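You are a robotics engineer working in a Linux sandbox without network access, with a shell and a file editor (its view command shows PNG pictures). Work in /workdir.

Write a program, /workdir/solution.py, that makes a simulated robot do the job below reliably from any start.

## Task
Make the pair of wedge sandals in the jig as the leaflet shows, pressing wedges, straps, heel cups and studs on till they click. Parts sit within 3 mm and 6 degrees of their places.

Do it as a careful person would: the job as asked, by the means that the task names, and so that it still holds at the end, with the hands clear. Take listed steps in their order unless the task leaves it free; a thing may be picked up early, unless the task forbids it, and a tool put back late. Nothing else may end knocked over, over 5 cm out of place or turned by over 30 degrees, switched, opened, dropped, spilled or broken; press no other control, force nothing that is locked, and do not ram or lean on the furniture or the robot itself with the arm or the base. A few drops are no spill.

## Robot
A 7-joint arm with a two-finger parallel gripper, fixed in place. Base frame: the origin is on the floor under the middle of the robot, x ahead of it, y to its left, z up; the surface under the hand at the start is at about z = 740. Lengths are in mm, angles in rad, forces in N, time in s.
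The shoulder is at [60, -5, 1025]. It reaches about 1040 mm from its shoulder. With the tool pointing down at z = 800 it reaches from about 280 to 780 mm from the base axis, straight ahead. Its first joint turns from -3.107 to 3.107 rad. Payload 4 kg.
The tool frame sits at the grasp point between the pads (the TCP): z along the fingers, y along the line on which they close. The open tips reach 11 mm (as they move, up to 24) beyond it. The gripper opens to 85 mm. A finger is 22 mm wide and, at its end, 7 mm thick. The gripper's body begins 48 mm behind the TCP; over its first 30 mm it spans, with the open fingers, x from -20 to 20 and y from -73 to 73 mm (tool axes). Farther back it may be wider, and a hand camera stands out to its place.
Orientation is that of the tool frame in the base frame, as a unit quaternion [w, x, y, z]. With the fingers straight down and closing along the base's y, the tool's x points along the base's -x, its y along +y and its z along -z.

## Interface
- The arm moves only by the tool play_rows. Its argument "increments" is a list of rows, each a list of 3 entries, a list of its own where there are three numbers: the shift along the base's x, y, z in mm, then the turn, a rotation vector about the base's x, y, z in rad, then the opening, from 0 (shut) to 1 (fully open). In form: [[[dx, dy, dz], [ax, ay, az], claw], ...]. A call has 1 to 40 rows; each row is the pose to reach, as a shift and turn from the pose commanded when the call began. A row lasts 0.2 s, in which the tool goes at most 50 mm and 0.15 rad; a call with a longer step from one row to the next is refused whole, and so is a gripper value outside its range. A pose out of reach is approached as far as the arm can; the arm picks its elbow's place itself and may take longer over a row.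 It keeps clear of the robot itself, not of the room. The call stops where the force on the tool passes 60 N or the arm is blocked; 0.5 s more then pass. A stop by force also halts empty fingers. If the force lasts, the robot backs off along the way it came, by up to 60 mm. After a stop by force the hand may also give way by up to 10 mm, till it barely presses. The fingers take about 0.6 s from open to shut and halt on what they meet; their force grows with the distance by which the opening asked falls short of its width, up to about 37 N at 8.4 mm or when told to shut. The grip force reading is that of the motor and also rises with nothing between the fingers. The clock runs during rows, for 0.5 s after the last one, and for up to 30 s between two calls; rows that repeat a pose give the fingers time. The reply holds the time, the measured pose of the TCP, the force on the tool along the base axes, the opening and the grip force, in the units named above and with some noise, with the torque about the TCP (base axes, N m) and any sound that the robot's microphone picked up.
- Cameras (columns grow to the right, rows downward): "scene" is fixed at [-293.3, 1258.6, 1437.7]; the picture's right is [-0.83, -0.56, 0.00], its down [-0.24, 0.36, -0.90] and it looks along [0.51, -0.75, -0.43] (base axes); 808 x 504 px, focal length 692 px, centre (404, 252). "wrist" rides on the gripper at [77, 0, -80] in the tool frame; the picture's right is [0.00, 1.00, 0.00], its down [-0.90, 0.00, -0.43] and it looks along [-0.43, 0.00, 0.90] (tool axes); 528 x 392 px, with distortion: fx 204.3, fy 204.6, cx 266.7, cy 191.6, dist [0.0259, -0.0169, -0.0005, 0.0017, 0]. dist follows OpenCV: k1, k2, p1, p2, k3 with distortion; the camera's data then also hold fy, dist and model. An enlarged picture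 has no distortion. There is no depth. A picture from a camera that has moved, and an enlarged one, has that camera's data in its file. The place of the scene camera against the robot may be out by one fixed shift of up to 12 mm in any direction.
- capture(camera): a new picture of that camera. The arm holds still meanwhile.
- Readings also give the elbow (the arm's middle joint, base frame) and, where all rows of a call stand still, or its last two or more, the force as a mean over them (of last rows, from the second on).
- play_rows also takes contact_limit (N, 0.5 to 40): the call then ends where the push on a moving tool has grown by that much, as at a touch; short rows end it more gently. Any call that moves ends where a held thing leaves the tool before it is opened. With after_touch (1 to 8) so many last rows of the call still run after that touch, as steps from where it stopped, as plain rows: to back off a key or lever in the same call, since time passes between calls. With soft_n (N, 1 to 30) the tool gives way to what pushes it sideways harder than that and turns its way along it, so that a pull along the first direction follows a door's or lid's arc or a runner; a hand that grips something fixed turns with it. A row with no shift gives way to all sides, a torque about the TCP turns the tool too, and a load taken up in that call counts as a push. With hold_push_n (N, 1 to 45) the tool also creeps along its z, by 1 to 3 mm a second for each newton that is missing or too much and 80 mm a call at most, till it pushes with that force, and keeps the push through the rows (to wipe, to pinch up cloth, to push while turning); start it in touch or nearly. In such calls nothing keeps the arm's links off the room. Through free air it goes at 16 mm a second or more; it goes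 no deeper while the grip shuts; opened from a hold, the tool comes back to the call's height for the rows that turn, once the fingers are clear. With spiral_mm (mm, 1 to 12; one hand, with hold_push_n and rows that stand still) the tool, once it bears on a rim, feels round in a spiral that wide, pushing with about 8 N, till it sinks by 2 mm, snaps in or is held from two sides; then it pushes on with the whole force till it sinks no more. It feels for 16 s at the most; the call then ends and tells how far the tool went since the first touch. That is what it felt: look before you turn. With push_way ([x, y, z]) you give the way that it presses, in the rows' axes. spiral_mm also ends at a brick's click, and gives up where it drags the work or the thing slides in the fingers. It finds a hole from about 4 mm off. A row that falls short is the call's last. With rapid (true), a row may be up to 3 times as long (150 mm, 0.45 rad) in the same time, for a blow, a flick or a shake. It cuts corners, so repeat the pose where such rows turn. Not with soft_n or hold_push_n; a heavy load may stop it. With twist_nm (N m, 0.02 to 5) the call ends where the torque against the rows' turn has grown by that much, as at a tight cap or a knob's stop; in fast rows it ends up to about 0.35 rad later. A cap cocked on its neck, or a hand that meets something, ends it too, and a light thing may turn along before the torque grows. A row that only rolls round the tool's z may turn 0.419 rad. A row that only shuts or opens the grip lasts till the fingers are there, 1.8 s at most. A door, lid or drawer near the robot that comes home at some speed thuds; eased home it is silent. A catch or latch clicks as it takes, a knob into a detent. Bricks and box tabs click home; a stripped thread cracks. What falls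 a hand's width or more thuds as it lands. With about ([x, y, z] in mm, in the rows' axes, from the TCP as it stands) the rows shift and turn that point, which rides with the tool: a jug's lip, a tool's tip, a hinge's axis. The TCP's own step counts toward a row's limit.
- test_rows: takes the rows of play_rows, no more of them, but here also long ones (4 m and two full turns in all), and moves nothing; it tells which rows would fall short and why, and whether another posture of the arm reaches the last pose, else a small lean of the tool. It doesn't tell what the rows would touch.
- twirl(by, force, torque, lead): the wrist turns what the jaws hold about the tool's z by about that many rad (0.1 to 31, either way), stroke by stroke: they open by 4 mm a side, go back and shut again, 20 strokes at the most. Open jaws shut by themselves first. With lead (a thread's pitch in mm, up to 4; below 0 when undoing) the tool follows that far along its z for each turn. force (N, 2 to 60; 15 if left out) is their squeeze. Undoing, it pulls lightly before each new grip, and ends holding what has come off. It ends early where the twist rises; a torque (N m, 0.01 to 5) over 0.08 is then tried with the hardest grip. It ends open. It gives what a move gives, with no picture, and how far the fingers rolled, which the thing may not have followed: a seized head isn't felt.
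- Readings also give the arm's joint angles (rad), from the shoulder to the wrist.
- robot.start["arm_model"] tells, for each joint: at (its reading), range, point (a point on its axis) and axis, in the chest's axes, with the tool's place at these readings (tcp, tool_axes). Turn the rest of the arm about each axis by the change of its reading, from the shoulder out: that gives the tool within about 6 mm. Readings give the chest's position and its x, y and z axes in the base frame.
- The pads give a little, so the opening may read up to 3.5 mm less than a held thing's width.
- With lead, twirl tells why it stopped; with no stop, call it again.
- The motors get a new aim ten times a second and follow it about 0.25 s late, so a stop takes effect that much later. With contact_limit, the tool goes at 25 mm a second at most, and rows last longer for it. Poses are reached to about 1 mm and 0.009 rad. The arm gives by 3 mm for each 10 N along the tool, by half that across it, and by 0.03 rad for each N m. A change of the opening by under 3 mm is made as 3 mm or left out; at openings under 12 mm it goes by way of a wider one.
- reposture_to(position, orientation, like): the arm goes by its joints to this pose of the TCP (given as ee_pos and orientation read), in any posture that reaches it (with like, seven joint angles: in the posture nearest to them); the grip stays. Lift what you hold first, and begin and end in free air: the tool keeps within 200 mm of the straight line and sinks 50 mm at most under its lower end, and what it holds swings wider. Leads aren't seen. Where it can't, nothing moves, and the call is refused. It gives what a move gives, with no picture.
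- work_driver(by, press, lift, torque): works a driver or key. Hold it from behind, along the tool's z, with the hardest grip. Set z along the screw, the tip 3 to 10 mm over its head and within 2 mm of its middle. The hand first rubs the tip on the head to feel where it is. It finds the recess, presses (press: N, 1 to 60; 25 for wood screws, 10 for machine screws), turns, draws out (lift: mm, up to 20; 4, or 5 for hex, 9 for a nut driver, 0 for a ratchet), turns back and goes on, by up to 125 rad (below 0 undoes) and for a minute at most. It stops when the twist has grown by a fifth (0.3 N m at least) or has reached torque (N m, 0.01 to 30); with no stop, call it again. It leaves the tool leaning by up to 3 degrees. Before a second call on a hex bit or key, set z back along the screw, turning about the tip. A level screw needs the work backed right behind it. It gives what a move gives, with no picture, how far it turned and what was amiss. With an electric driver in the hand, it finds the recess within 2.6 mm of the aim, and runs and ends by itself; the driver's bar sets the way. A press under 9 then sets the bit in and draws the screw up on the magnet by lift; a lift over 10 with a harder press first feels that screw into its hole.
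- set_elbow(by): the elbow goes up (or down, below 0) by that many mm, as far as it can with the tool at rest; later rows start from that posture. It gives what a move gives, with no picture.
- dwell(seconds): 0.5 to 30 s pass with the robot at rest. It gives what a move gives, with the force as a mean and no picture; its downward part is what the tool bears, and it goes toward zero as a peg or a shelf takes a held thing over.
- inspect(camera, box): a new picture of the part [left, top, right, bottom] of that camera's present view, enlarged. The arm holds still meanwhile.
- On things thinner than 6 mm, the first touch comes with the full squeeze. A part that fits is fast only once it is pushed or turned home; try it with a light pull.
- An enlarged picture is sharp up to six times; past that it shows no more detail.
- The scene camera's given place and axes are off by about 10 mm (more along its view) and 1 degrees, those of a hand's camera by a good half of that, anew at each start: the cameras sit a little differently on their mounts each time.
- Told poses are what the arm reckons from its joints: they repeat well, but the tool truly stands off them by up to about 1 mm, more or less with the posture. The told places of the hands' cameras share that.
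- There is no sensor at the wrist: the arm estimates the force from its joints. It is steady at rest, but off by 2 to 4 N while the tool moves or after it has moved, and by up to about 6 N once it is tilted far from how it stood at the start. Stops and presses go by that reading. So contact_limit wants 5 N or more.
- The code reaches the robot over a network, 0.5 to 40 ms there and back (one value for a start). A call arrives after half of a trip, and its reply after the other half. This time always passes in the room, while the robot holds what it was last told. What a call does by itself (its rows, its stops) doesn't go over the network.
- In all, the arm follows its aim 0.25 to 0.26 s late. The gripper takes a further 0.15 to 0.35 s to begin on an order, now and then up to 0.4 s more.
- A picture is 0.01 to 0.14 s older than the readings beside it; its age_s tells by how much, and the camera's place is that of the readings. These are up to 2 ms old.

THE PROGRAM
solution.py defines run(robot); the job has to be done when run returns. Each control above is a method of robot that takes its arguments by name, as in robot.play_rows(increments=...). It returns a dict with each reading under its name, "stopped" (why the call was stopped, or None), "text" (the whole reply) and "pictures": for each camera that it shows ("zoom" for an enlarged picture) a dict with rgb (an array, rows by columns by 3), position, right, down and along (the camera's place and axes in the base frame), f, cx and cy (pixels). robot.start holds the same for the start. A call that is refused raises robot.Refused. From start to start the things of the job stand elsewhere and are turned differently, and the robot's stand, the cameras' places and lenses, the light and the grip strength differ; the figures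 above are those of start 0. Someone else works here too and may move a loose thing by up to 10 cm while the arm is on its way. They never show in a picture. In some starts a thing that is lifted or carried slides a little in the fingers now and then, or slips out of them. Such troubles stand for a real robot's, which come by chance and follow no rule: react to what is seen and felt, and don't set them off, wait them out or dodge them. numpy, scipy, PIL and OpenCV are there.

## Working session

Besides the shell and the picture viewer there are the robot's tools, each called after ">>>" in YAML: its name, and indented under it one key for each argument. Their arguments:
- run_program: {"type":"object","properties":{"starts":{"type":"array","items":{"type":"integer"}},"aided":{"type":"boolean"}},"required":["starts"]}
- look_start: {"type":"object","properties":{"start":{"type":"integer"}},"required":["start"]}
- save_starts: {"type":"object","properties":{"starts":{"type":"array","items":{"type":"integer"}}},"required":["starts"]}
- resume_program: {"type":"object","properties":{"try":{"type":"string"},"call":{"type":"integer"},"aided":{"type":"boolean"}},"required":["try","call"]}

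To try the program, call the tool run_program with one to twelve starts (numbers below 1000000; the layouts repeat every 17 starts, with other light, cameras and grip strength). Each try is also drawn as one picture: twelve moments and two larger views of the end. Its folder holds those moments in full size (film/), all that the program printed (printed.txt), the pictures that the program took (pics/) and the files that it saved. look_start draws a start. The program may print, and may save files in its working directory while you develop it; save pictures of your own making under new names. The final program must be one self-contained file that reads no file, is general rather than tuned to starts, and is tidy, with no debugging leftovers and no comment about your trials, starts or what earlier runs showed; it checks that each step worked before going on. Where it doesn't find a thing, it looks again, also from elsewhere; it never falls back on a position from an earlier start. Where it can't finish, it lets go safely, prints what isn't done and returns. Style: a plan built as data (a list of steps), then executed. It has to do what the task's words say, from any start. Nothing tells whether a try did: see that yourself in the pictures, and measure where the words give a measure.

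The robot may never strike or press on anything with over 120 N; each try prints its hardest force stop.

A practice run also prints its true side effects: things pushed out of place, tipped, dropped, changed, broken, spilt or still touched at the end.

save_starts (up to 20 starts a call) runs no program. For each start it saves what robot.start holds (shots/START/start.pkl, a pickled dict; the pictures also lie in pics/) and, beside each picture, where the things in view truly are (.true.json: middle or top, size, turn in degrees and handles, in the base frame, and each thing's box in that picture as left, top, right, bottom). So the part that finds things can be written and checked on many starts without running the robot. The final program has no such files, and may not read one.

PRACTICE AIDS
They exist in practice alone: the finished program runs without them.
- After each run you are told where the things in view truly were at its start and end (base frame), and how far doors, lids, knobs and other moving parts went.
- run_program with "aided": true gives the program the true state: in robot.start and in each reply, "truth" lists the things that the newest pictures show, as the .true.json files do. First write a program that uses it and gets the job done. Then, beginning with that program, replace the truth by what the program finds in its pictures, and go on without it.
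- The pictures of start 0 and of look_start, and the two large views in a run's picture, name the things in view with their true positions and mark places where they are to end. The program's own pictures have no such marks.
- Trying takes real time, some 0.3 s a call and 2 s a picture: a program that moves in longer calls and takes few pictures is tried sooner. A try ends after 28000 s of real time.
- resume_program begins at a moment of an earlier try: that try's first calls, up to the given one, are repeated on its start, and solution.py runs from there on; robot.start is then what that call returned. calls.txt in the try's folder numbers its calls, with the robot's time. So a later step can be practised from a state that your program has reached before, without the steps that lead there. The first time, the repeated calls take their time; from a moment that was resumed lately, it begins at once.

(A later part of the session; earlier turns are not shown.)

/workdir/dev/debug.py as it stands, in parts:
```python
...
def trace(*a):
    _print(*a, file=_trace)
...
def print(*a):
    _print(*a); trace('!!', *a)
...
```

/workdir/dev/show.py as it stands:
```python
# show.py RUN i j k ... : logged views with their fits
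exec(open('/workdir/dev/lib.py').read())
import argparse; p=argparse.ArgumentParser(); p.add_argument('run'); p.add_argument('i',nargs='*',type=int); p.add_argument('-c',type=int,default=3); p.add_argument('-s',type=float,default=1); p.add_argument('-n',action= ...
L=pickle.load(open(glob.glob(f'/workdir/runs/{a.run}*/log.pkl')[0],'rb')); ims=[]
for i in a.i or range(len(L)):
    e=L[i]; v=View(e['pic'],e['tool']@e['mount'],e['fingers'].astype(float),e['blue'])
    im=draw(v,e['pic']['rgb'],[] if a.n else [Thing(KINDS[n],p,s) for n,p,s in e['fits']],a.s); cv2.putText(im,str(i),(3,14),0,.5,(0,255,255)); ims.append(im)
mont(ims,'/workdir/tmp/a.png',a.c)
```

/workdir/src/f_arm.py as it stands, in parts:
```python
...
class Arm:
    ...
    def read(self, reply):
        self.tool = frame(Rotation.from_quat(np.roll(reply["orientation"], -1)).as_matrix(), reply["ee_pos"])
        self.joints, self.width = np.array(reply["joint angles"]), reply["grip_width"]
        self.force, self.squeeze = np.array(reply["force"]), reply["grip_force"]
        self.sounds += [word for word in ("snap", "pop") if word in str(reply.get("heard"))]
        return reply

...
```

```bash
cd /workdir && grep -n "^STEP\|^!!\|HUNT" runs/037_start21/trace.txt | cut -c1-200 | sed -n 8,60p; grep -n "view 10[4-9]\|view 11[0-2]" runs/037_start21/trace.txt
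```

```text
218:      HUNT left toe strap 6s []
222:      HUNT left toe strap 0s []
225:      HUNT left toe strap 0s []
228:      HUNT left toe strap 0s []
231:      HUNT left toe strap 0s []
235:      HUNT left toe strap 0s []
238:      HUNT left toe strap 0s []
245:      HUNT left toe strap 0s []
316:STEP 7 right toe strap call=208 t=356 cpu=69
385:STEP 8 left narrow strap call=262 t=452 cpu=83
429:STEP 9 right narrow strap call=295 t=518 cpu=99
497:STEP 10 left instep strap call=348 t=615 cpu=118
544:!! left instep strap: stopped in row 7: the held thing left the tool; the commanded pose is now the measured one
549:      HUNT instep strap 20s []
552:      HUNT instep strap 0s []
556:      HUNT instep strap 0s []
600:!! left instep strap: stopped in row 7: the held thing left the tool; the commanded pose is now the measured one
657:STEP 11 right instep strap call=474 t=885 cpu=200
660:      HUNT instep strap 37s ['instep strap     c=[444.3 109.6 832.8] yaw=89.4 tilt=0.0 sup=0.71 seen=0.95']
669:!! right instep strap: the grip missed
674:      HUNT instep strap 29s ['instep strap     c=[452.  102.9 844.2] yaw=89.7 tilt=3.6 sup=0.62 seen=1.00']
681:      HUNT instep strap 28s ['instep strap     c=[452.7 117.4 844.7] yaw=89.2 tilt=18.5 sup=0.75 seen=0.94']
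688:!! right instep strap: the part has moved
695:      HUNT instep strap 38s ['instep strap     c=[452.9 113.9 837.2] yaw=89.6 tilt=2.8 sup=0.66 seen=0.93']
702:      HUNT instep strap 37s ['instep strap     c=[453.6 116.9 843. ] yaw=86.5 tilt=0.7 sup=0.63 seen=0.98']
709:      HUNT instep strap 39s ['instep strap     c=[489.9 114.2 818.7] yaw=90.1 tilt=6.1 sup=0.64 seen=0.91']
716:      HUNT instep strap 39s ['instep strap     c=[450.2 106.8 802.1] yaw=-88.4 tilt=14.5 sup=0.70 seen=0.85']
720:!! right instep strap: the instep strap can't be taken
733:      HUNT instep strap 39s ['instep strap     c=[452.8 116.5 843.2] yaw=89.3 tilt=5.0 sup=0.65 seen=0.97']
740:      HUNT instep strap 39s ['instep strap     c=[452.9 105.8 839.8] yaw=90.3 tilt=2.1 sup=0.64 seen=0.96']
747:      HUNT instep strap 39s ['instep strap     c=[452.8 103.6 839.2] yaw=90.2 tilt=1.3 sup=0.67 seen=0.96']
754:      HUNT instep strap 39s ['instep strap     c=[452.7 103.6 840.4] yaw=90.3 tilt=2.4 sup=0.69 seen=0.97']
761:      HUNT instep strap 35s ['instep strap     c=[453.  103.6 840.1] yaw=90.0 tilt=1.7 sup=0.67 seen=0.96']
768:      HUNT instep strap 34s ['instep strap     c=[453.  103.6 840.5] yaw=90.4 tilt=2.6 sup=0.64 seen=0.97']
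775:      HUNT instep strap 35s ['instep strap     c=[452.6 102.4 840.2] yaw=90.0 tilt=5.4 sup=0.64 seen=0.95']
780:!! right instep strap: the instep strap does not keep its place
784:      HUNT instep strap 39s ['instep strap     c=[452.8 112.9 842.4] yaw=89.2 tilt=26.8 sup=0.67 seen=0.91']
791:      HUNT instep strap 39s ['instep strap     c=[453.3 110.2 840.8] yaw=89.9 tilt=2.8 sup=0.65 seen=0.93']
798:      HUNT instep strap 39s ['instep strap     c=[453.  104.2 839.6] yaw=90.3 tilt=1.5 sup=0.66 seen=0.97']
805:      HUNT instep strap 39s ['instep strap     c=[452.5 102.3 841.6] yaw=90.4 tilt=4.1 sup=0.70 seen=0.97']
812:      HUNT instep strap 40s ['instep strap     c=[452.9 112.  842.4] yaw=89.2 tilt=27.6 sup=0.68 seen=0.91']
819:      HUNT instep strap 40s ['instep strap     c=[452.  105.  839.1] yaw=90.1 tilt=2.4 sup=0.70 seen=1.00']
826:      HUNT instep strap 41s ['instep strap     c=[452.9 102.6 845.7] yaw=90.2 tilt=2.3 sup=0.65 seen=0.96']
833:      HUNT instep strap 42s ['instep strap     c=[453.2 117.2 841.4] yaw=89.0 tilt=19.9 sup=0.71 seen=0.91']
838:!! right instep strap: the instep strap does not keep its place
842:      HUNT instep strap 41s ['instep strap     c=[453.2 116.1 832. ] yaw=89.2 tilt=0.0 sup=0.65 seen=0.92']
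849:      HUNT instep strap 41s ['instep strap     c=[452.6 111.1 839. ] yaw=89.6 tilt=0.8 sup=0.66 seen=0.94']
856:      HUNT instep strap 40s ['instep strap     c=[452.8 106.8 841.7] yaw=-90.1 tilt=9.8 sup=0.68 seen=0.94']
863:      HUNT instep strap 40s ['instep strap     c=[452.5 104.  840.1] yaw=89.8 tilt=1.3 sup=0.64 seen=0.97']
870:      HUNT instep strap 40s ['instep strap     c=[452.5 102.5 842.9] yaw=90.3 tilt=5.9 sup=0.66 seen=0.95']
877:      HUNT instep strap 41s ['instep strap     c=[453.1 101.7 839.6] yaw=90.1 tilt=4.8 sup=0.66 seen=0.95']
884:      HUNT instep strap 40s ['instep strap     c=[452.9 103.2 839.3] yaw=90.2 tilt=0.9 sup=0.70 seen=0.95']
891:      HUNT instep strap 36s ['instep strap     c=[452.5 102.9 840.1] yaw=89.8 tilt=2.5 sup=0.70 seen=0.96']
527:   #372 view 104 f=391
536:   #379 view 105 f=373
539:   #381 view 106 f=879
548:   #389 view 107 f=333
551:   #391 view 108 f=333
555:   #394 view 109 f=333
558:   #396 view 110 f=379
561:   #398 view 111 f=570
566:   #403 view 112 f=487
```

```bash
cd /workdir && python3 dev/show.py 037_start21 105 106 107 108 109 110 -c 3
```

```text
(no output)
```

View /workdir/tmp/a.png

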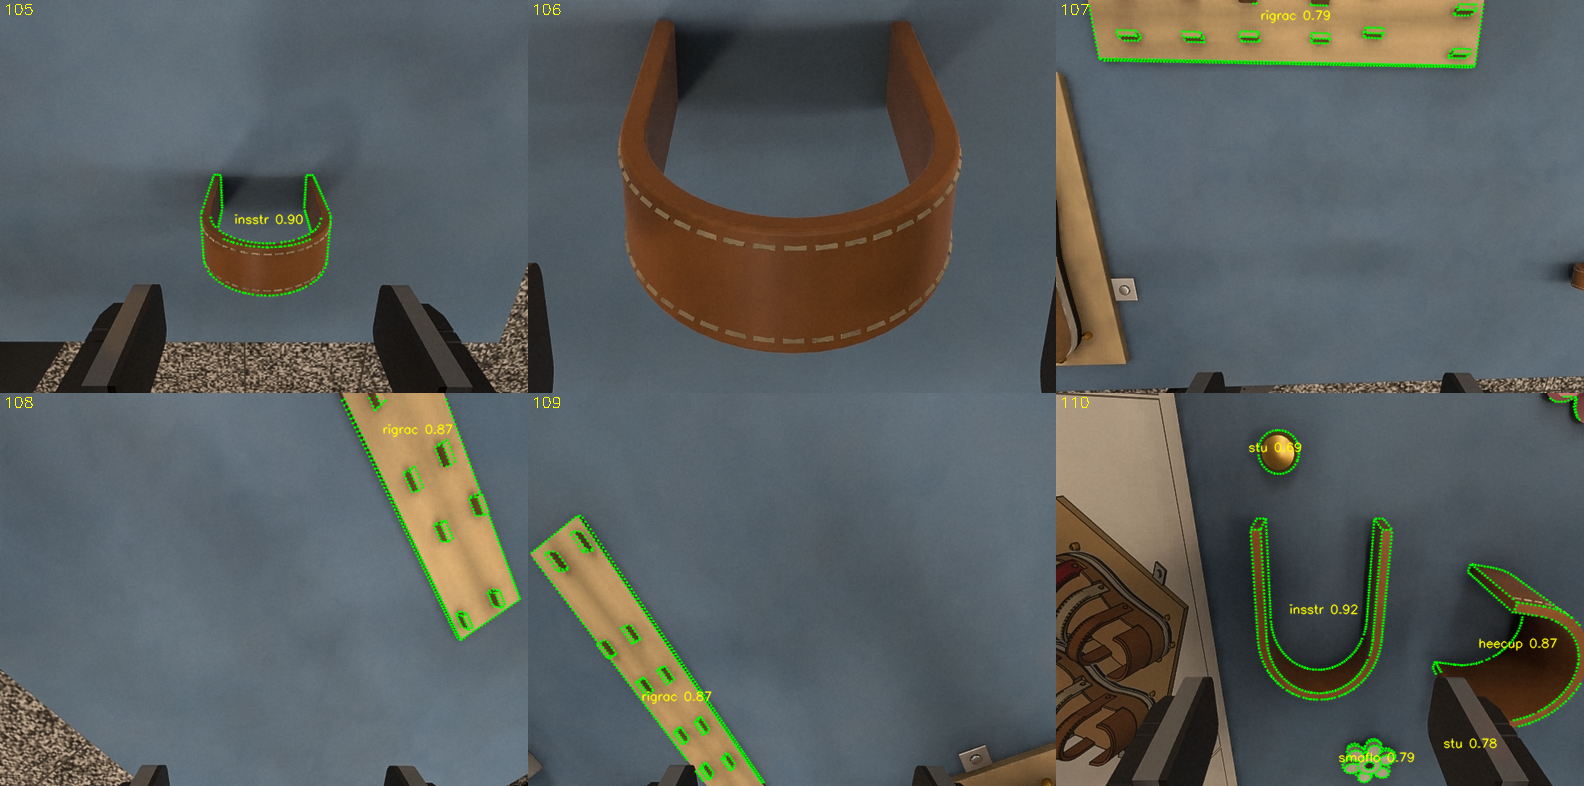

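```bash
cd /workdir && sed -n '536,560p;596,612p;657,690p' runs/037_start21/trace.txt | cut -c1-220
```

```text
   #379 view 105 f=373
  PICK instep strap     c=[ 397.5 -440.6  779.6] yaw=90.1 tilt=0.2 sup=0.90 seen=1.00 w=53.1 lean=0 goal=[ 397.49 -440.63  794.11]
   #380 692.4s play[2] d=[ -1.1  -0.  -15. ]  p=[397.1, -440.6, 843.5] F=[-0.7, -1.4, -0.6] w=63.2/0   
   #381 view 106 f=879
   #382 695.3s play[11] d=[  0.1  -0.  -49.9] {'contact_limit': 6} p=[397.6, -440.9, 794.3] F=[-1.2, -1.0, 0.3] w=63.2/0   
   #383 697.1s play[1] d=[0. 0. 0.]  p=[398.1, -440.4, 794.5] F=[-1.8, -0.4, -0.5] w=53.2/42   
   #384 698.5s play[4] d=[ 0.  0. 25.]  p=[397.5, -440.4, 819.3] F=[-0.9, -1.7, 0.9] w=53.2/42   
   #385 700.5s play[18] d=[ 26.8 552.8  53.3]  p=[487.4, -279.0, 869.5] F=[0.2, -2.4, -0.3] w=0.0/28 q=[-0.1  0.8  0.8  1.6 -0.6  1.1  1.1] stopped in row 7: the held thing left the tool; the commande 
!! left instep strap: stopped in row 7: the held thing left the tool; the commanded pose is now the measured one
   #386 701.9s play[1] d=[0. 0. 0.]  p=[487.2, -279.4, 869.6] F=[0.1, -2.6, -0.4] w=63.2/0   
   #387 703.2s play[4] d=[ 0.   0.  40.7]  p=[487.5, -279.3, 910.0] F=[0.1, -0.4, -1.0] w=63.2/0   
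   #388 704.6s play[4] d=[-47.6   9.7  83.6]  p=[439.1, -269.2, 994.0] F=[0.1, -0.3, -0.9] w=70.0/0   
   #389 view 107 f=333
      HUNT instep strap 20s []
   #390 727.8s play[8] d=[ 13.3 -28.5 -57.1]  p=[452.4, -298.0, 936.0] F=[-0.6, -1.8, 0.3] w=70.0/0 q=[-0.2  0.5  0.6  1.6 -0.4  1.   1.9]  
   #391 view 108 f=333
      HUNT instep strap 0s []
   #392 732.9s play[21] d=[29.1 58.2 -0.7]  p=[482.6, -239.3, 936.3] F=[-0.9, -2.2, -0.8] w=70.0/0 q=[ 0.3  0.8  1.4  1.7 -0.8  1.3 -0.7]  
   #393 733.9s play[2] d=[ 1.1  2.8 -0.1]  p=[483.4, -236.4, 936.1] F=[-1.2, -2.4, -0.3] w=70.0/0   
   #394 view 109 f=333
      HUNT instep strap 0s []
   #395 748.7s play[11] d=[ 262.   302.9 -104.9]  p=[745.1, 66.2, 830.8] F=[-0.3, -1.5, -1.0] w=63.2/0 q=[ 0.4  1.3  1.1  0.7 -1.   1.6 -1.4]  
   #396 view 110 f=379
  PICK instep strap     c=[744.7  68.1 749.6] yaw=179.1 tilt=90.0 sup=0.92 seen=1.00 w=53.2 lean=0 goal=[744.7   66.21 765.89]
   #397 752.3s play[3] d=[ -0.5   0.  -39.4]  p=[744.6, 66.2, 791.3] F=[-0.8, -1.7, -0.5] w=63.2/0   
   #427 802.8s play[11] d=[  0.   0. -50.] {'contact_limit': 6} p=[397.2, 438.7, 794.4] F=[-0.5, -0.5, -0.1] w=63.2/0   
   #428 804.4s play[1] d=[0. 0. 0.]  p=[397.0, 438.5, 794.4] F=[-0.6, -0.6, 0.0] w=53.2/43   
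   #429 805.8s play[4] d=[ 0.  0. 25.]  p=[397.1, 438.0, 819.8] F=[0.0, -0.8, -0.2] w=53.2/43   
   #430 808.0s play[15] d=[  26.8 -326.4   52.9]  p=[442.3, 309.1, 875.7] F=[-0.8, -0.3, 0.3] w=0.0/16 q=[ 1.3  0.8  1.1  1.6 -0.8  1.2 -1. ] stopped in row 7: the held thing left the tool; the commande 
!! left instep strap: stopped in row 7: the held thing left the tool; the commanded pose is now the measured one
   #431 809.3s play[1] d=[0. 0. 0.]  p=[442.4, 308.8, 875.6] F=[-1.0, -0.5, 0.2] w=63.2/0   
   #432 810.6s play[4] d=[ 0.   0.  34.7]  p=[442.6, 309.2, 911.1] F=[-0.4, -1.7, 0.0] w=63.2/0   
   #433 812.9s play[8] d=[-45.6 -20.1  82.9]  p=[396.5, 289.4, 993.1] F=[-0.2, -1.7, -0.4] w=70.5/0 q=[ 1.4  0.4  1.   1.7 -0.4  1.1 -0.3]  
   #434 view 118 f=333
      + instep strap     c=[527.6 307.9 750.1] yaw=-173.2 tilt=90.0 sup=0.91 seen=1.00
   #435 822.1s play[13] d=[ 129.9   27.1 -165.9]  p=[526.2, 316.3, 826.6] F=[-1.5, -2.5, 0.8] w=63.2/0 q=[ 1.2  1.4  1.3  0.7 -0.5  1.8 -1.9]  
   #436 view 119 f=335
  PICK instep strap     c=[527.9 307.7 749.7] yaw=-173.5 tilt=90.0 sup=0.88 seen=1.00 w=53.2 lean=45 goal=[527.02 315.54 763.06]
   #437 825.3s play[3] d=[  0.5  -0.7 -33.1]  p=[526.8, 315.6, 793.6] F=[-1.8, -1.4, 0.7] w=63.2/0   
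   #438 view 120 f=510
   #439 828.9s play[13] d=[  0.   -0.  -37.3] {'contact_limit': 6} p=[527.2, 315.4, 760.8] F=[-1.2, -2.3, 1.6] w=63.2/0  stopped in row 13: the force on the tool changed by as much  
   #440 829.9s play[2] d=[-0.   0.   2.2]  p=[527.2, 315.6, 762.9] F=[-1.3, -2.2, 0.4] w=63.2/0   
STEP 11 right instep strap call=474 t=885 cpu=200
   #475 887.7s play[9] d=[-22.5 -82.5 135.2]  p=[401.0, 29.4, 1063.4] F=[-0.2, -0.3, 0.1] w=70.0/0 q=[ 0.8 -0.   0.7  1.8 -0.   1.2  1. ]  
   #476 view 128 f=333
      HUNT instep strap 37s ['instep strap     c=[444.3 109.6 832.8] yaw=89.4 tilt=0.0 sup=0.71 seen=0.95']
      + instep strap     c=[444.3 109.6 832.8] yaw=89.4 tilt=0.0 sup=0.71 seen=0.95
   #477 919.2s play[5] d=[  43.1   79.9 -111.5]  p=[444.0, 110.1, 950.8] F=[-1.5, -1.0, 1.0] w=30.0/0   
   #478 view 129 f=449
  PICK instep strap     c=[444.3 109.6 832.8] yaw=89.4 tilt=0.0 sup=0.43 seen=0.95 w=20.0 lean=0 goal=[444.3  109.57 887.98]
   #479 922.1s play[4] d=[  0.1  -0.1 -41.8]  p=[444.6, 109.5, 909.7] F=[-1.5, -2.1, -0.3] w=30.0/0   
   #480 view 130 f=782
   #481 924.0s play[6] d=[ -0.1   0.  -22.2] {'contact_limit': 6} p=[444.3, 109.7, 887.6] F=[-0.7, -0.5, -0.1] w=30.0/0   
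   #482 925.1s play[1] d=[0. 0. 0.]  p=[444.3, 109.6, 887.6] F=[-0.7, -0.5, -0.1] w=0.0/34   
!! right instep strap: the grip missed
   #483 926.2s play[1] d=[0. 0. 0.]  p=[444.3, 109.6, 887.6] F=[-0.6, -0.5, -0.1] w=30.0/0   
   #484 927.3s play[3] d=[ 0.   0.  22.7]  p=[443.8, 109.5, 910.2] F=[-0.1, -2.0, -1.6] w=30.0/0   
   #485 930.5s play[13] d=[-50.  -11.2  82.7]  p=[395.1, 98.0, 992.4] F=[-1.3, -1.9, -0.8] w=70.0/0 q=[ 1.2  0.1  1.1  2.  -0.1  1.  -0.1]  
   #486 view 131 f=333
      HUNT instep strap 29s ['instep strap     c=[452.  102.9 844.2] yaw=89.7 tilt=3.6 sup=0.62 seen=1.00']
      + instep strap     c=[452.  102.9 844.2] yaw=89.7 tilt=3.6 sup=0.62 seen=1.00
   #487 961.7s play[3] d=[ 57.6   5.5 -70. ]  p=[451.8, 103.2, 921.8] F=[-0.6, -0.7, 0.4] w=62.8/0   
   #488 view 132 f=369
      - instep strap     c=[452.  102.9 844.2] yaw=89.7 tilt=3.6 sup=0.18 seen=1.00
   #489 963.9s play[3] d=[-50.2 -11.4  70.4]  p=[401.5, 92.5, 993.1] F=[-0.6, -0.7, 0.0] w=62.8/0   
   #490 view 133 f=333
      HUNT instep strap 28s ['instep strap     c=[452.7 117.4 844.7] yaw=89.2 tilt=18.5 sup=0.75 seen=0.94']
      + instep strap     c=[452.7 117.4 844.7] yaw=89.2 tilt=18.5 sup=0.75 seen=0.94
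   #491 995.8s play[13] d=[ 51.5   9.2 -31.3]  p=[453.6, 100.9, 961.4] F=[0.3, -1.3, -0.9] w=30.0/0 q=[ 0.6  0.3  0.7  1.8 -0.5  1.1  1.9]  
   #492 view 134 f=441
  PICK instep strap     c=[452.7 117.4 844.7] yaw=89.2 tilt=18.5 sup=0.40 seen=0.94 w=20.0 lean=13 goal=[453.16 101.51 897.43]
   #493 998.6s play[3] d=[ -0.1   0.1 -38.3]  p=[452.7, 101.1, 922.9] F=[0.0, -1.2, -0.3] w=30.0/0   
   #494 view 135 f=752
!! right instep strap: the part has moved
   #495 999.7s play[2] d=[ 0.  0. 10.]  p=[453.2, 101.8, 934.1] F=[0.0, -1.5, -1.3] w=30.0/0   
   #496 1003.0s play[13] d=[-11.6  -2.1  59.6]  p=[441.5, 99.4, 993.6] F=[-0.7, -1.6, 0.4] w=70.0/0 q=[ 1.2  0.3  1.2  1.9 -0.4  1.1  0.2]  
```

```bash
cd /workdir && grep -n "view [0-9]* f" runs/037_start21/trace.txt | awk -F: '$1>655 && $1<700' | cut -c1-60
```

```text
659:   #476 view 128 f=333
663:   #478 view 129 f=449
666:   #480 view 130 f=782
673:   #486 view 131 f=333
677:   #488 view 132 f=369
680:   #490 view 133 f=333
684:   #492 view 134 f=441
687:   #494 view 135 f=752
691:   #497 view 136 f=333
694:   #499 view 137 f=333
698:   #501 view 138 f=372
```

```bash
cd /workdir && for d in runs/03[3-7]_*; do grep -h -B2 "^!!.*\(left the tool\|slipped\|not seen\)" $d/trace.txt | grep "^!!" | sed "s|^|$(basename $d) |; s/; the commanded.*//" ; done | cut -c1-120
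```

```text
033_start6 !! left wedge: stopped in row 4: the held thing left the tool
033_start6 !! right toe strap: stopped in row 17: the held thing left the tool
033_start7 !! left wedge: stopped in row 4: the held thing left the tool
034_start10 !! right narrow strap: stopped in row 21: the held thing left the tool
034_start11 !! left toe strap: stopped in row 5: the held thing left the tool
034_start11 !! left toe strap: stopped in row 21: the held thing left the tool
034_start11 !! right narrow strap: stopped in row 12: the held thing left the tool
034_start12 !! right narrow strap: stopped in row 4: the held thing left the tool
034_start12 !! left instep strap: stopped in row 8: the held thing left the tool
034_start14 !! right instep strap: stopped in row 6: the held thing left the tool
034_start16 !! left toe strap: stopped in row 4: the held thing left the tool
034_start8 !! right small flower: stopped in row 11: the held thing left the tool
035_start11 !! right outsole: stopped in row 5: the held thing left the tool
035_start11 !! left toe strap: stopped in row 7: the held thing left the tool
035_start11 !! left toe strap: stopped in row 4: the held thing left the tool
035_start11 !! right toe strap: stopped in row 4: the held thing left the tool
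035_start12 !! left outsole: stopped in row 3: the held thing left the tool
035_start12 !! right toe strap: stopped in row 4: the held thing left the tool
035_start12 !! left narrow strap: stopped in row 4: the held thing left the tool
036_start10 !! right wedge: stopped in row 18: the held thing left the tool
036_start11 !! left narrow strap: the part slipped out
036_start11 !! right instep strap: stopped in row 10: the held thing left the tool
036_start22 !! left instep strap: stopped in row 12: the held thing left the tool
036_start22 !! left instep strap: stopped in row 15: the held thing left the tool
036_start30 !! left wedge: stopped in row 18: the held thing left the tool
036_start30 !! right narrow strap: stopped in row 11: the held thing left the tool
036_start30 !! right large flower: stopped in row 5: the held thing left the tool
037_start17 !! left toe strap: stopped in row 6: the held thing left the tool
037_start18 !! right heel cup: stopped in row 10: the held thing left the tool
037_start19 !! right toe strap: stopped in row 4: the held thing left the tool
037_start19 !! right instep strap: stopped in row 4: the held thing left the tool
037_start21 !! left instep strap: stopped in row 7: the held thing left the tool
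037_start21 !! left instep strap: stopped in row 7: the held thing left the tool
037_start23 !! left instep strap: stopped in row 8: the held thing left the tool
037_start24 !! right toe strap: stopped in row 8: the held thing left the tool
```

```bash
cd /workdir && python3 dev/show.py 037_start21 128 129 131 133 -c 2 -s 1.5
```

```text
(no output)
```

View /workdir/tmp/a.png

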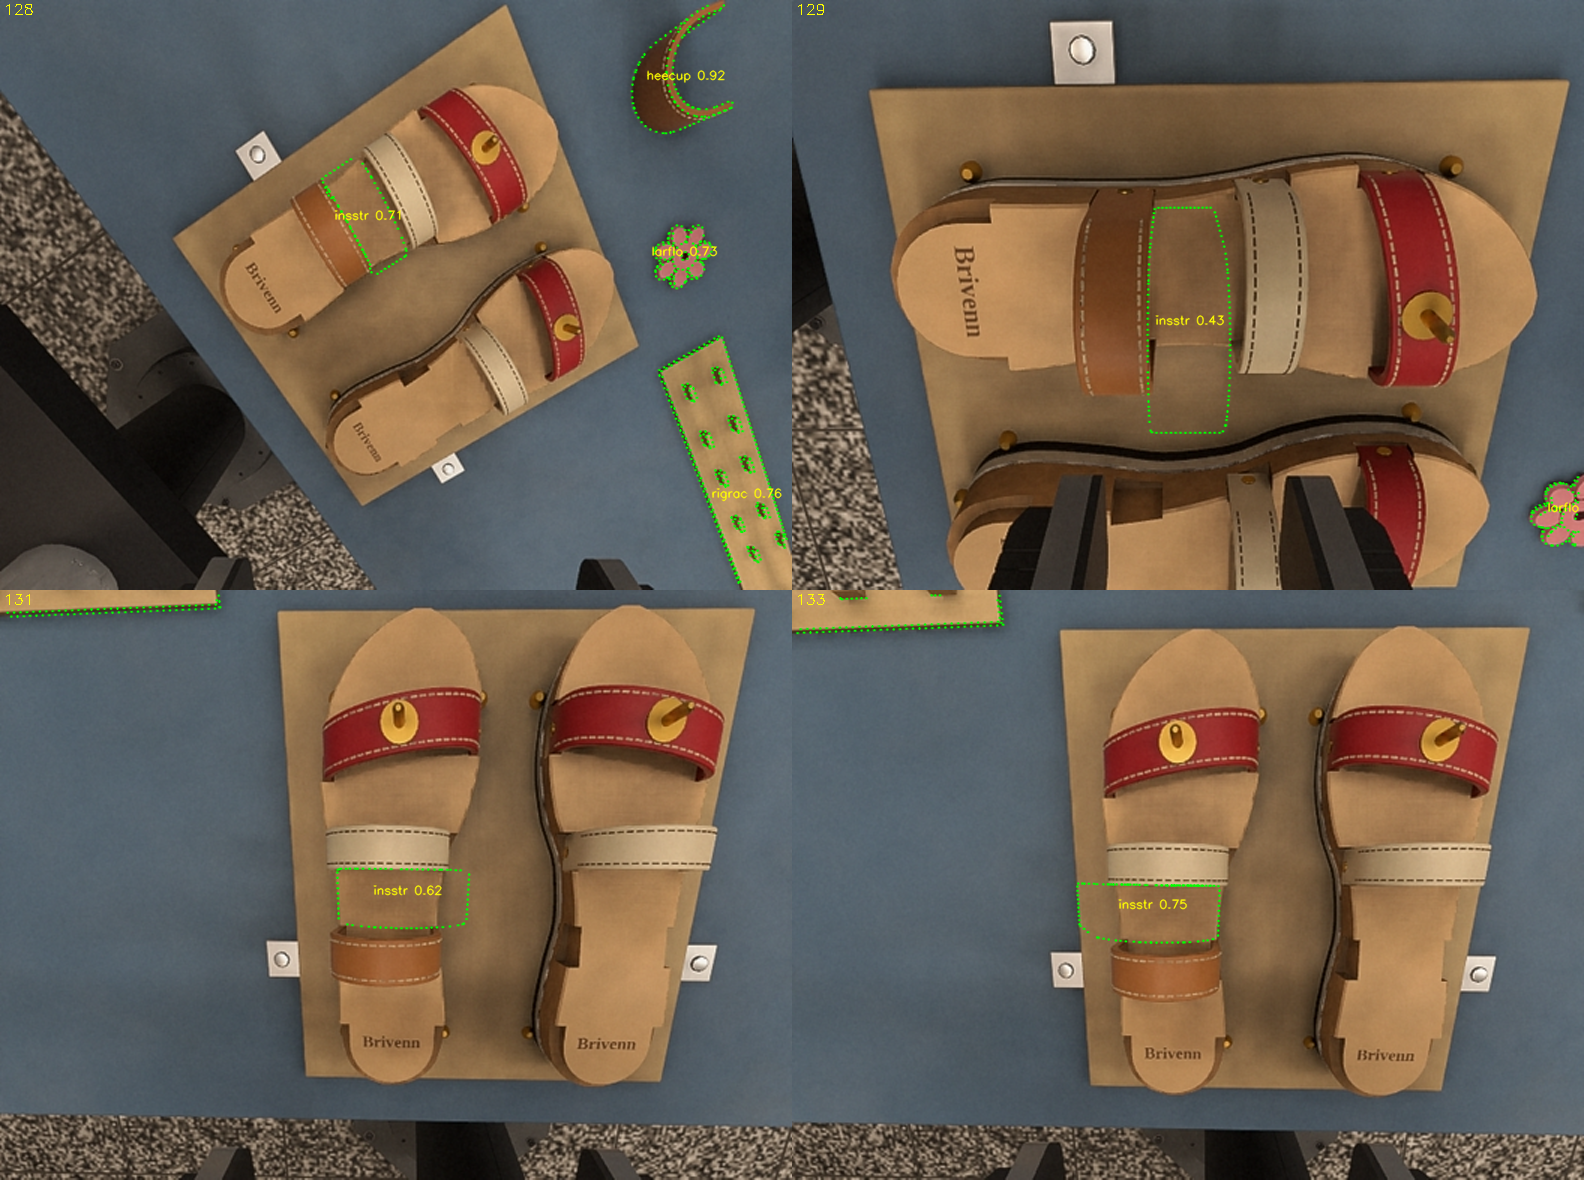

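```bash
cd /workdir && python3 - <<'E'
import glob,re,collections
d=collections.defaultdict(list)
for f in sorted(glob.glob('runs/03[3-7]_*/trace.txt')):
    L=open(f).read().split('\n')
    for i,l in enumerate(L):
        m=re.match(r'  PICK (.*?) +c=.* sup=([\d.]+) seen=([\d.]+)',l)
        if m:
            nxt=[x for x in L[i+1:i+9] if x.startswith('!!')]
            k=m[1].replace('left ','').replace('right ','')
            d[k].append((float(m[2]),float(m[3]),f[5:16],nxt[0][-22:] if nxt else ''))
for k,v in d.items():
    v.sort(); print(k,len(v),'med',v[len(v)//2][0])
    for x in v[:5]: print('    ',x)
E
```

```text
outsole 62 med 0.94
     (0.85, 0.92, '035_start11', '')
     (0.91, 0.93, '036_start11', '')
     (0.91, 1.0, '034_start15', '')
     (0.92, 0.96, '037_start24', '')
     (0.92, 0.98, '033_start2/', '')
midsole 56 med 0.92
     (0.47, 0.46, '037_start20', 'le: the part has moved')
     (0.9, 0.96, '035_start10', '')
     (0.9, 1.0, '033_start7/', '')
     (0.91, 0.93, '034_start11', '')
     (0.91, 0.93, '035_start11', '')
wedge 60 med 0.87
     (0.8, 0.89, '037_start23', '')
     (0.8, 1.0, '034_start9/', '')
     (0.8, 1.0, '035_start12', '')
     (0.82, 1.0, '034_start12', '')
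     (0.82, 1.0, '036_start22', '')
toe strap 169 med 0.81
     (0.38, 0.98, '036_start10', 'ap: the part has moved')
     (0.38, 0.98, '036_start10', 'ap: the part has moved')
     (0.38, 0.98, '036_start10', 'ap: the part has moved')
     (0.38, 0.99, '036_start10', 'ap: the part has moved')
     (0.39, 0.97, '036_start10', 'ap: the part has moved')
narrow strap 152 med 0.89
     (0.18, 1.0, '034_start11', 'ap: the part has moved')
     (0.19, 1.0, '034_start11', 'ap: the part has moved')
     (0.57, 0.98, '035_start11', 'ap: the part has moved')
     (0.7, 1.0, '035_start11', 'strap: the grip missed')
     (0.71, 1.0, '035_start12', '')
instep strap 128 med 0.89
     (0.35, 0.9, '037_start21', 'ap: the part has moved')
     (0.4, 0.94, '037_start21', 'ap: the part has moved')
     (0.43, 0.95, '037_start21', 'strap: the grip missed')
     (0.53, 1.0, '033_start7/', '')
     (0.68, 1.0, '034_start14', '')
heel cup 50 med 0.83
     (0.73, 1.0, '034_start8/', '')
     (0.75, 1.0, '034_start8/', '')
     (0.76, 1.0, '034_start14', '')
     (0.77, 1.0, '033_start7/', '')
     (0.77, 1.0, '036_start22', '')
large flower 42 med 0.83
     (0.76, 1.0, '035_start12', '')
     (0.76, 1.0, '037_start23', '')
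     (0.77, 1.0, '035_start12', '')
     (0.78, 1.0, '033_start5/', '')
     (0.78, 1.0, '033_start6/', '')
small flower 39 med 0.84
     (0.76, 1.0, '035_start12', '')
     (0.79, 1.0, '034_start15', '')
     (0.79, 1.0, '034_start9/', '')
     (0.79, 1.0, '035_start12', '')
     (0.8, 1.0, '034_start15', '')
stud 46 med 0.78
     (0.47, 1.0, '036_start22', '')
     (0.49, 1.0, '033_start5/', '')
     (0.55, 1.0, '033_start5/', '')
     (0.56, 1.0, '036_start11', '')
     (0.57, 1.0, '036_start22', '')
```

```bash
cd /workdir && grep -h "HUNT.*\['" runs/03[3-7]_*/trace.txt | grep -v "c=\[4[45].* 1[01]" | cut -c1-150; echo; for d in runs/03[3-7]_*; do grep -h "^!!" $d/trace.txt | grep -v "left the tool\|Both sand" | sort | uniq -c | sed "s|^|$(basename $d) |" ; done | cut -c1-130 | grep -v "^03[45]"
```

```text
      HUNT right wedge 5s ['right wedge      c=[440.6  14.8 784.9] yaw=-88.7 tilt=0.1 sup=0.86 seen=1.00']
      HUNT right toe strap 14s ['right toe strap  c=[573.1 -80.3 754.9] yaw=47.7 tilt=90.0 sup=0.67 seen=0.97']
      HUNT left midsole 5s ['left midsole     c=[942.5 561.3 853.3] yaw=-10.1 tilt=40.9 sup=0.76 seen=0.51']
      HUNT left midsole 10s ['left midsole     c=[453.9 206.9 778.2] yaw=-89.6 tilt=7.8 sup=0.61 seen=1.00']
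      HUNT left midsole 4s ['left midsole     c=[458.8 214.4 773.4] yaw=-89.1 tilt=39.2 sup=0.72 seen=0.46']
      HUNT left midsole 4s ['left midsole     c=[460.4 223.8 789.7] yaw=-86.7 tilt=43.0 sup=0.73 seen=0.63']
      HUNT right midsole 3s ['right midsole    c=[ 449.4 -158.2  743.8] yaw=-90.0 tilt=0.1 sup=0.92 seen=0.58']
      HUNT left midsole 7s ['left midsole     c=[972.3 545.9 818.3] yaw=-32.5 tilt=41.0 sup=0.74 seen=0.69']
      HUNT instep strap 39s ['instep strap     c=[489.9 114.2 818.7] yaw=90.1 tilt=6.1 sup=0.64 seen=0.91']
      HUNT instep strap 20s ['instep strap     c=[385.  138.4 806.2] yaw=6.6 tilt=152.7 sup=0.68 seen=0.57']

033_start2       1 !! left outsole: the part has moved
033_start6       1 !! right large flower: the large flower can't be taken
036_start10       1 !! Not done: right toe strap, left narrow strap, right narrow strap, left instep strap, right instep strap, le
036_start10       1 !! Stopped: the right toe strap would not go on
036_start10       8 !! right toe strap: the part has moved
036_start11       1 !! left narrow strap: the part slipped out
036_start11       1 !! right midsole: the part is not home
036_start22       1 !! left outsole: the part has moved
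036_start30       1 !! left outsole: the part has moved
036_start30       1 !! right small flower: the small flower can't be taken
037_start10       3 !! right stud: the stud can't be taken
037_start18       1 !! Not done: right heel cup, left large flower, right large flower, left small flower, right small flower, lef
037_start18       1 !! Stopped: the right heel cup would not go on
037_start18       1 !! left narrow strap: the part has moved
037_start18       7 !! right heel cup: the part is not home
037_start19       1 !! right small flower: the small flower can't be taken
037_start20       1 !! Not done: left midsole, right midsole, left wedge, right wedge, left toe strap, right toe strap, left narro
037_start20       1 !! Stopped: the left midsole would not go on
037_start20       7 !! left midsole: the left midsole can't be taken
037_start20       1 !! left midsole: the part has moved
037_start21       1 !! Not done: right instep strap, left heel cup, right heel cup, left large flower, right large flower, left sm
037_start21       1 !! Stopped: the right instep strap would not go on
037_start21       1 !! right instep strap: the grip missed
037_start21       2 !! right instep strap: the instep strap can't be taken
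037_start21       3 !! right instep strap: the instep strap does not keep its place
037_start21       2 !! right instep strap: the part has moved
037_start23       1 !! Not done: right toe strap
037_start24       1 !! left outsole: the part has moved
```

```bash
cd /workdir && ls dev; tail -32 runs/037_start23/trace.txt | grep -v "play\[" | cut -c1-150; grep -n -B12 -A12 "^!! right stud" runs/037_start10/trace.txt | cut -c1-170 | head -70
```

```text
O1.npy
O2.npy
arm0.py
b1.py
boot.py
cal0.npy
clicks.py
debug.py
ed.py
f1.py
f2.py
f3.py
f4.py
f5.py
f6.py
f7.py
f8.py
lib.py
log0a.pkl
log0b.pkl
run_over.py
run_steps.py
run_survey.py
run_x.py
shapefit.py
show.py
t1.py
t10.py
t11.py
t12.py
t13.py
t2.py
t20.py
t21.py
t22.py
t23.py
t24.py
t25.py
t26.py
t27.py
t28.py
t29.py
t3.py
t30.py
t31.py
t32.py
t33.py
t34.py
t4.py
t5.py
t6.py
t7.py
t8.py
t9.py
x1.py
x2.py
      levelfit right toe strap sup=0.50 seen=0.43 off=0.3
      levelfit narrow strap sup=0.65 seen=0.81 off=0.7
      levelfit narrow strap sup=0.69 seen=0.81 off=1.2
      levelfit instep strap sup=0.76 seen=0.81 off=1.4
      levelfit instep strap sup=0.82 seen=0.80 off=1.0
      levelfit heel cup sup=0.79 seen=0.85 off=1.2
      levelfit heel cup sup=0.67 seen=0.59 off=0.5
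      levelfit large flower sup=0.78 seen=0.61 off=0.8
      levelfit large flower sup=0.69 seen=0.67 off=1.2
      levelfit small flower sup=0.76 seen=0.70 off=1.3
      levelfit small flower sup=0.76 seen=0.72 off=0.6
      levelfit stud sup=0.75 seen=0.79 off=0.6
      levelfit stud sup=0.82 seen=1.00 off=1.2
   #676 view 179 f=656
      levelfit right outsole sup=0.68 seen=0.10 off=0.4
      levelfit right midsole sup=0.00 seen=0.00 off=0.0
      levelfit right toe strap sup=0.46 seen=0.42 off=0.7
   #679 view 180 f=649
      levelfit right midsole sup=0.71 seen=0.53 off=1.1
      levelfit right toe strap sup=0.39 seen=0.41 off=1.0
   #681 view 181 f=987
      levelfit right toe strap sup=0.40 seen=0.38 off=1.3
   #684 view 182 f=1221
      levelfit right toe strap sup=0.36 seen=0.39 off=0.9
REVIEW ['right toe strap']
!! Not done: right toe strap
820-      HUNT stud 13s []
821-   #587 1050.8s play[7] d=[   6.9 -259.5    0. ]  p=[345.9, -435.5, 1065.3] F=[1.4, 0.2, -1.1] w=25.1/0   
822-   #588 view 156 f=333
823-      HUNT stud 0s []
824-   #589 1053.9s play[8] d=[291.2  20.  -15.2]  p=[637.2, -415.4, 1050.5] F=[1.1, 0.1, -0.4] w=25.1/0 q=[-0.5  0.8  0.5  0.7 -0.4  1.4  1.1]  
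825-   #590 view 157 f=333
826-      HUNT stud 0s []
827-   #591 1056.0s play[7] d=[ 52.6 227.9  15.3]  p=[689.8, -187.2, 1065.4] F=[1.3, 0.2, 0.0] w=25.1/0   
828-   #592 view 158 f=333
829-      + stud             c=[ 785.5 -168.9  746.5] yaw=18.8 tilt=97.3 sup=0.40 seen=1.00
830-   #593 1058.8s play[5] d=[  37.3    4.7 -170.1]  p=[727.8, -183.2, 895.9] F=[1.4, -0.9, -0.6] w=25.1/0   
831-   #594 view 159 f=333
832:!! right stud: the stud can't be taken
833-   #595 1060.1s play[2] d=[ 0.   0.  13.5]  p=[727.5, -182.5, 909.2] F=[-0.6, 0.1, -0.1] w=25.1/0   
834-   #596 1062.2s play[4] d=[-17.9  -6.5  85.7]  p=[709.7, -189.2, 994.8] F=[0.3, 0.9, 0.1] w=70.3/0   
835-   #597 view 160 f=333
836-   #598 1065.7s play[10] d=[ 38.8  64.7 -98.5]  p=[748.9, -123.7, 895.4] F=[-0.2, -0.8, -0.1] w=70.3/0 q=[ 0.   1.1  0.7  0.7 -0.7  1.4 -0.7]  
837-   #599 view 161 f=333
838-      - stud             c=[ 785.5 -168.9  746.5] yaw=18.8 tilt=97.3 sup=0.32 seen=1.00
839:!! right stud: the stud can't be taken
840-   #600 1066.9s play[2] d=[ 0.  0. 14.]  p=[749.0, -124.2, 909.6] F=[2.4, 0.5, 0.5] w=70.3/0   
841-   #601 1069.5s play[10] d=[-20.4 -41.8  84.8]  p=[728.6, -165.8, 994.4] F=[0.7, 0.5, -0.8] w=70.3/0 q=[-0.1  1.   0.6  0.5 -0.5  1.6  0.4]  
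842-   #602 view 162 f=333
843-      + stud             c=[ 783.8 -169.8  746.9] yaw=-162.0 tilt=90.0 sup=0.36 seen=1.00
844-   #603 1074.0s play[16] d=[ 43.5  45.5 -96. ]  p=[771.7, -120.5, 898.5] F=[0.1, -1.8, 0.2] w=70.3/0 q=[ 0.1  1.1  0.9  0.8 -0.8  1.3 -1.6]  
845-   #604 view 163 f=333
846-      + stud             c=[ 784.6 -171.6  745.8] yaw=16.0 tilt=0.0 sup=0.50 seen=1.00
847-      - stud             c=[ 783.8 -169.8  746.9] yaw=-162.0 tilt=90.0 sup=0.40 seen=1.00
848:!! right stud: the stud can't be taken
849-   #605 1075.2s play[2] d=[ 0.   0.  10.9]  p=[772.2, -120.7, 909.5] F=[0.0, -0.2, 0.5] w=70.3/0   
850-   #606 1079.1s play[16] d=[-18.2  -4.9  85.1]  p=[753.9, -125.7, 994.7] F=[-0.2, -1.4, 0.0] w=70.3/0 q=[-0.1  1.1  0.6  0.3 -0.6  1.7  0.3]  
851-   #607 view 164 f=333
852-   #608 1083.9s play[15] d=[  23.7  -39.2 -184.7]  p=[777.2, -164.4, 810.0] F=[0.6, 0.0, 1.8] w=25.1/0 q=[ 0.4  1.1  0.8  1.4 -0.6  0.2 -0.4]  
853-   #609 view 165 f=592
854-  PICK stud             c=[ 785.4 -171.8  745.8] yaw=17.6 tilt=0.0 sup=0.94 seen=1.00 w=14.9 lean=45 goal=[ 778.03 -165.05  765.14]
855-   #610 1085.2s play[2] d=[  0.7  -0.5 -19. ]  p=[777.2, -165.2, 790.7] F=[2.0, -0.7, 2.0] w=25.1/0   
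856-   #611 view 166 f=1225
857-   #612 1088.2s play[11] d=[  0.2   0.  -30.7] {'contact_limit': 6} p=[778.4, -165.3, 764.5] F=[1.0, 0.9, 3.6] w=25.1/0  stopped in row 11: the force on the tool chan
858-   #613 1089.2s play[2] d=[-0.1  0.   0.9]  p=[778.5, -165.4, 765.5] F=[2.0, 0.2, 2.9] w=25.1/0   
859-   #614 1090.3s play[1] d=[0. 0. 0.]  p=[778.5, -165.4, 765.6] F=[1.8, 0.4, 3.1] w=14.8/49   
860-   #615 1091.6s play[4] d=[ 0.  0. 25.]  p=[778.6, -165.6, 790.3] F=[1.0, 0.8, 1.4] w=14.8/48   
```

```bash
cd /workdir && grep -n "stud" runs/037_start10/trace.txt | cut -c1-150 | head -30; python3 dev/show.py 037_start10 158 159 163 165 166 -c 3; cp tmp/a.png tmp/b.png; python3 dev/show.py 037_start23 178 179 181 182 -c 2 -s 1.4
```

```text
49:      + stud             c=[607.7 230.4 745.8] yaw=5.3 tilt=0.0 sup=0.52 seen=1.00
787:STEP 18 left stud call=563 t=991 cpu=197
790:  PICK stud             c=[608.6 230.5 745.8] yaw=4.8 tilt=0.0 sup=0.80 seen=1.00 w=14.9 lean=0 goal=[608.57 230.51 766.39]
814:STEP 19 right stud call=582 t=1014 cpu=198
817:      HUNT stud 14s []
820:      HUNT stud 13s []
823:      HUNT stud 0s []
826:      HUNT stud 0s []
829:      + stud             c=[ 785.5 -168.9  746.5] yaw=18.8 tilt=97.3 sup=0.40 seen=1.00
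832:!! right stud: the stud can't be taken
838:      - stud             c=[ 785.5 -168.9  746.5] yaw=18.8 tilt=97.3 sup=0.32 seen=1.00
839:!! right stud: the stud can't be taken
843:      + stud             c=[ 783.8 -169.8  746.9] yaw=-162.0 tilt=90.0 sup=0.36 seen=1.00
846:      + stud             c=[ 784.6 -171.6  745.8] yaw=16.0 tilt=0.0 sup=0.50 seen=1.00
847:      - stud             c=[ 783.8 -169.8  746.9] yaw=-162.0 tilt=90.0 sup=0.40 seen=1.00
848:!! right stud: the stud can't be taken
854:  PICK stud             c=[ 785.4 -171.8  745.8] yaw=17.6 tilt=0.0 sup=0.94 seen=1.00 w=14.9 lean=45 goal=[ 778.03 -165.05  765.14]
872:  PICK stud             c=[367.1 470.9 745.8] yaw=32.7 tilt=0.0 sup=0.82 seen=1.00 w=14.9 lean=0 goal=[367.1  470.9  766.35]
923:      levelfit stud sup=0.84 seen=1.00 off=0.9
924:      levelfit stud sup=0.82 seen=1.00 off=1.2
```

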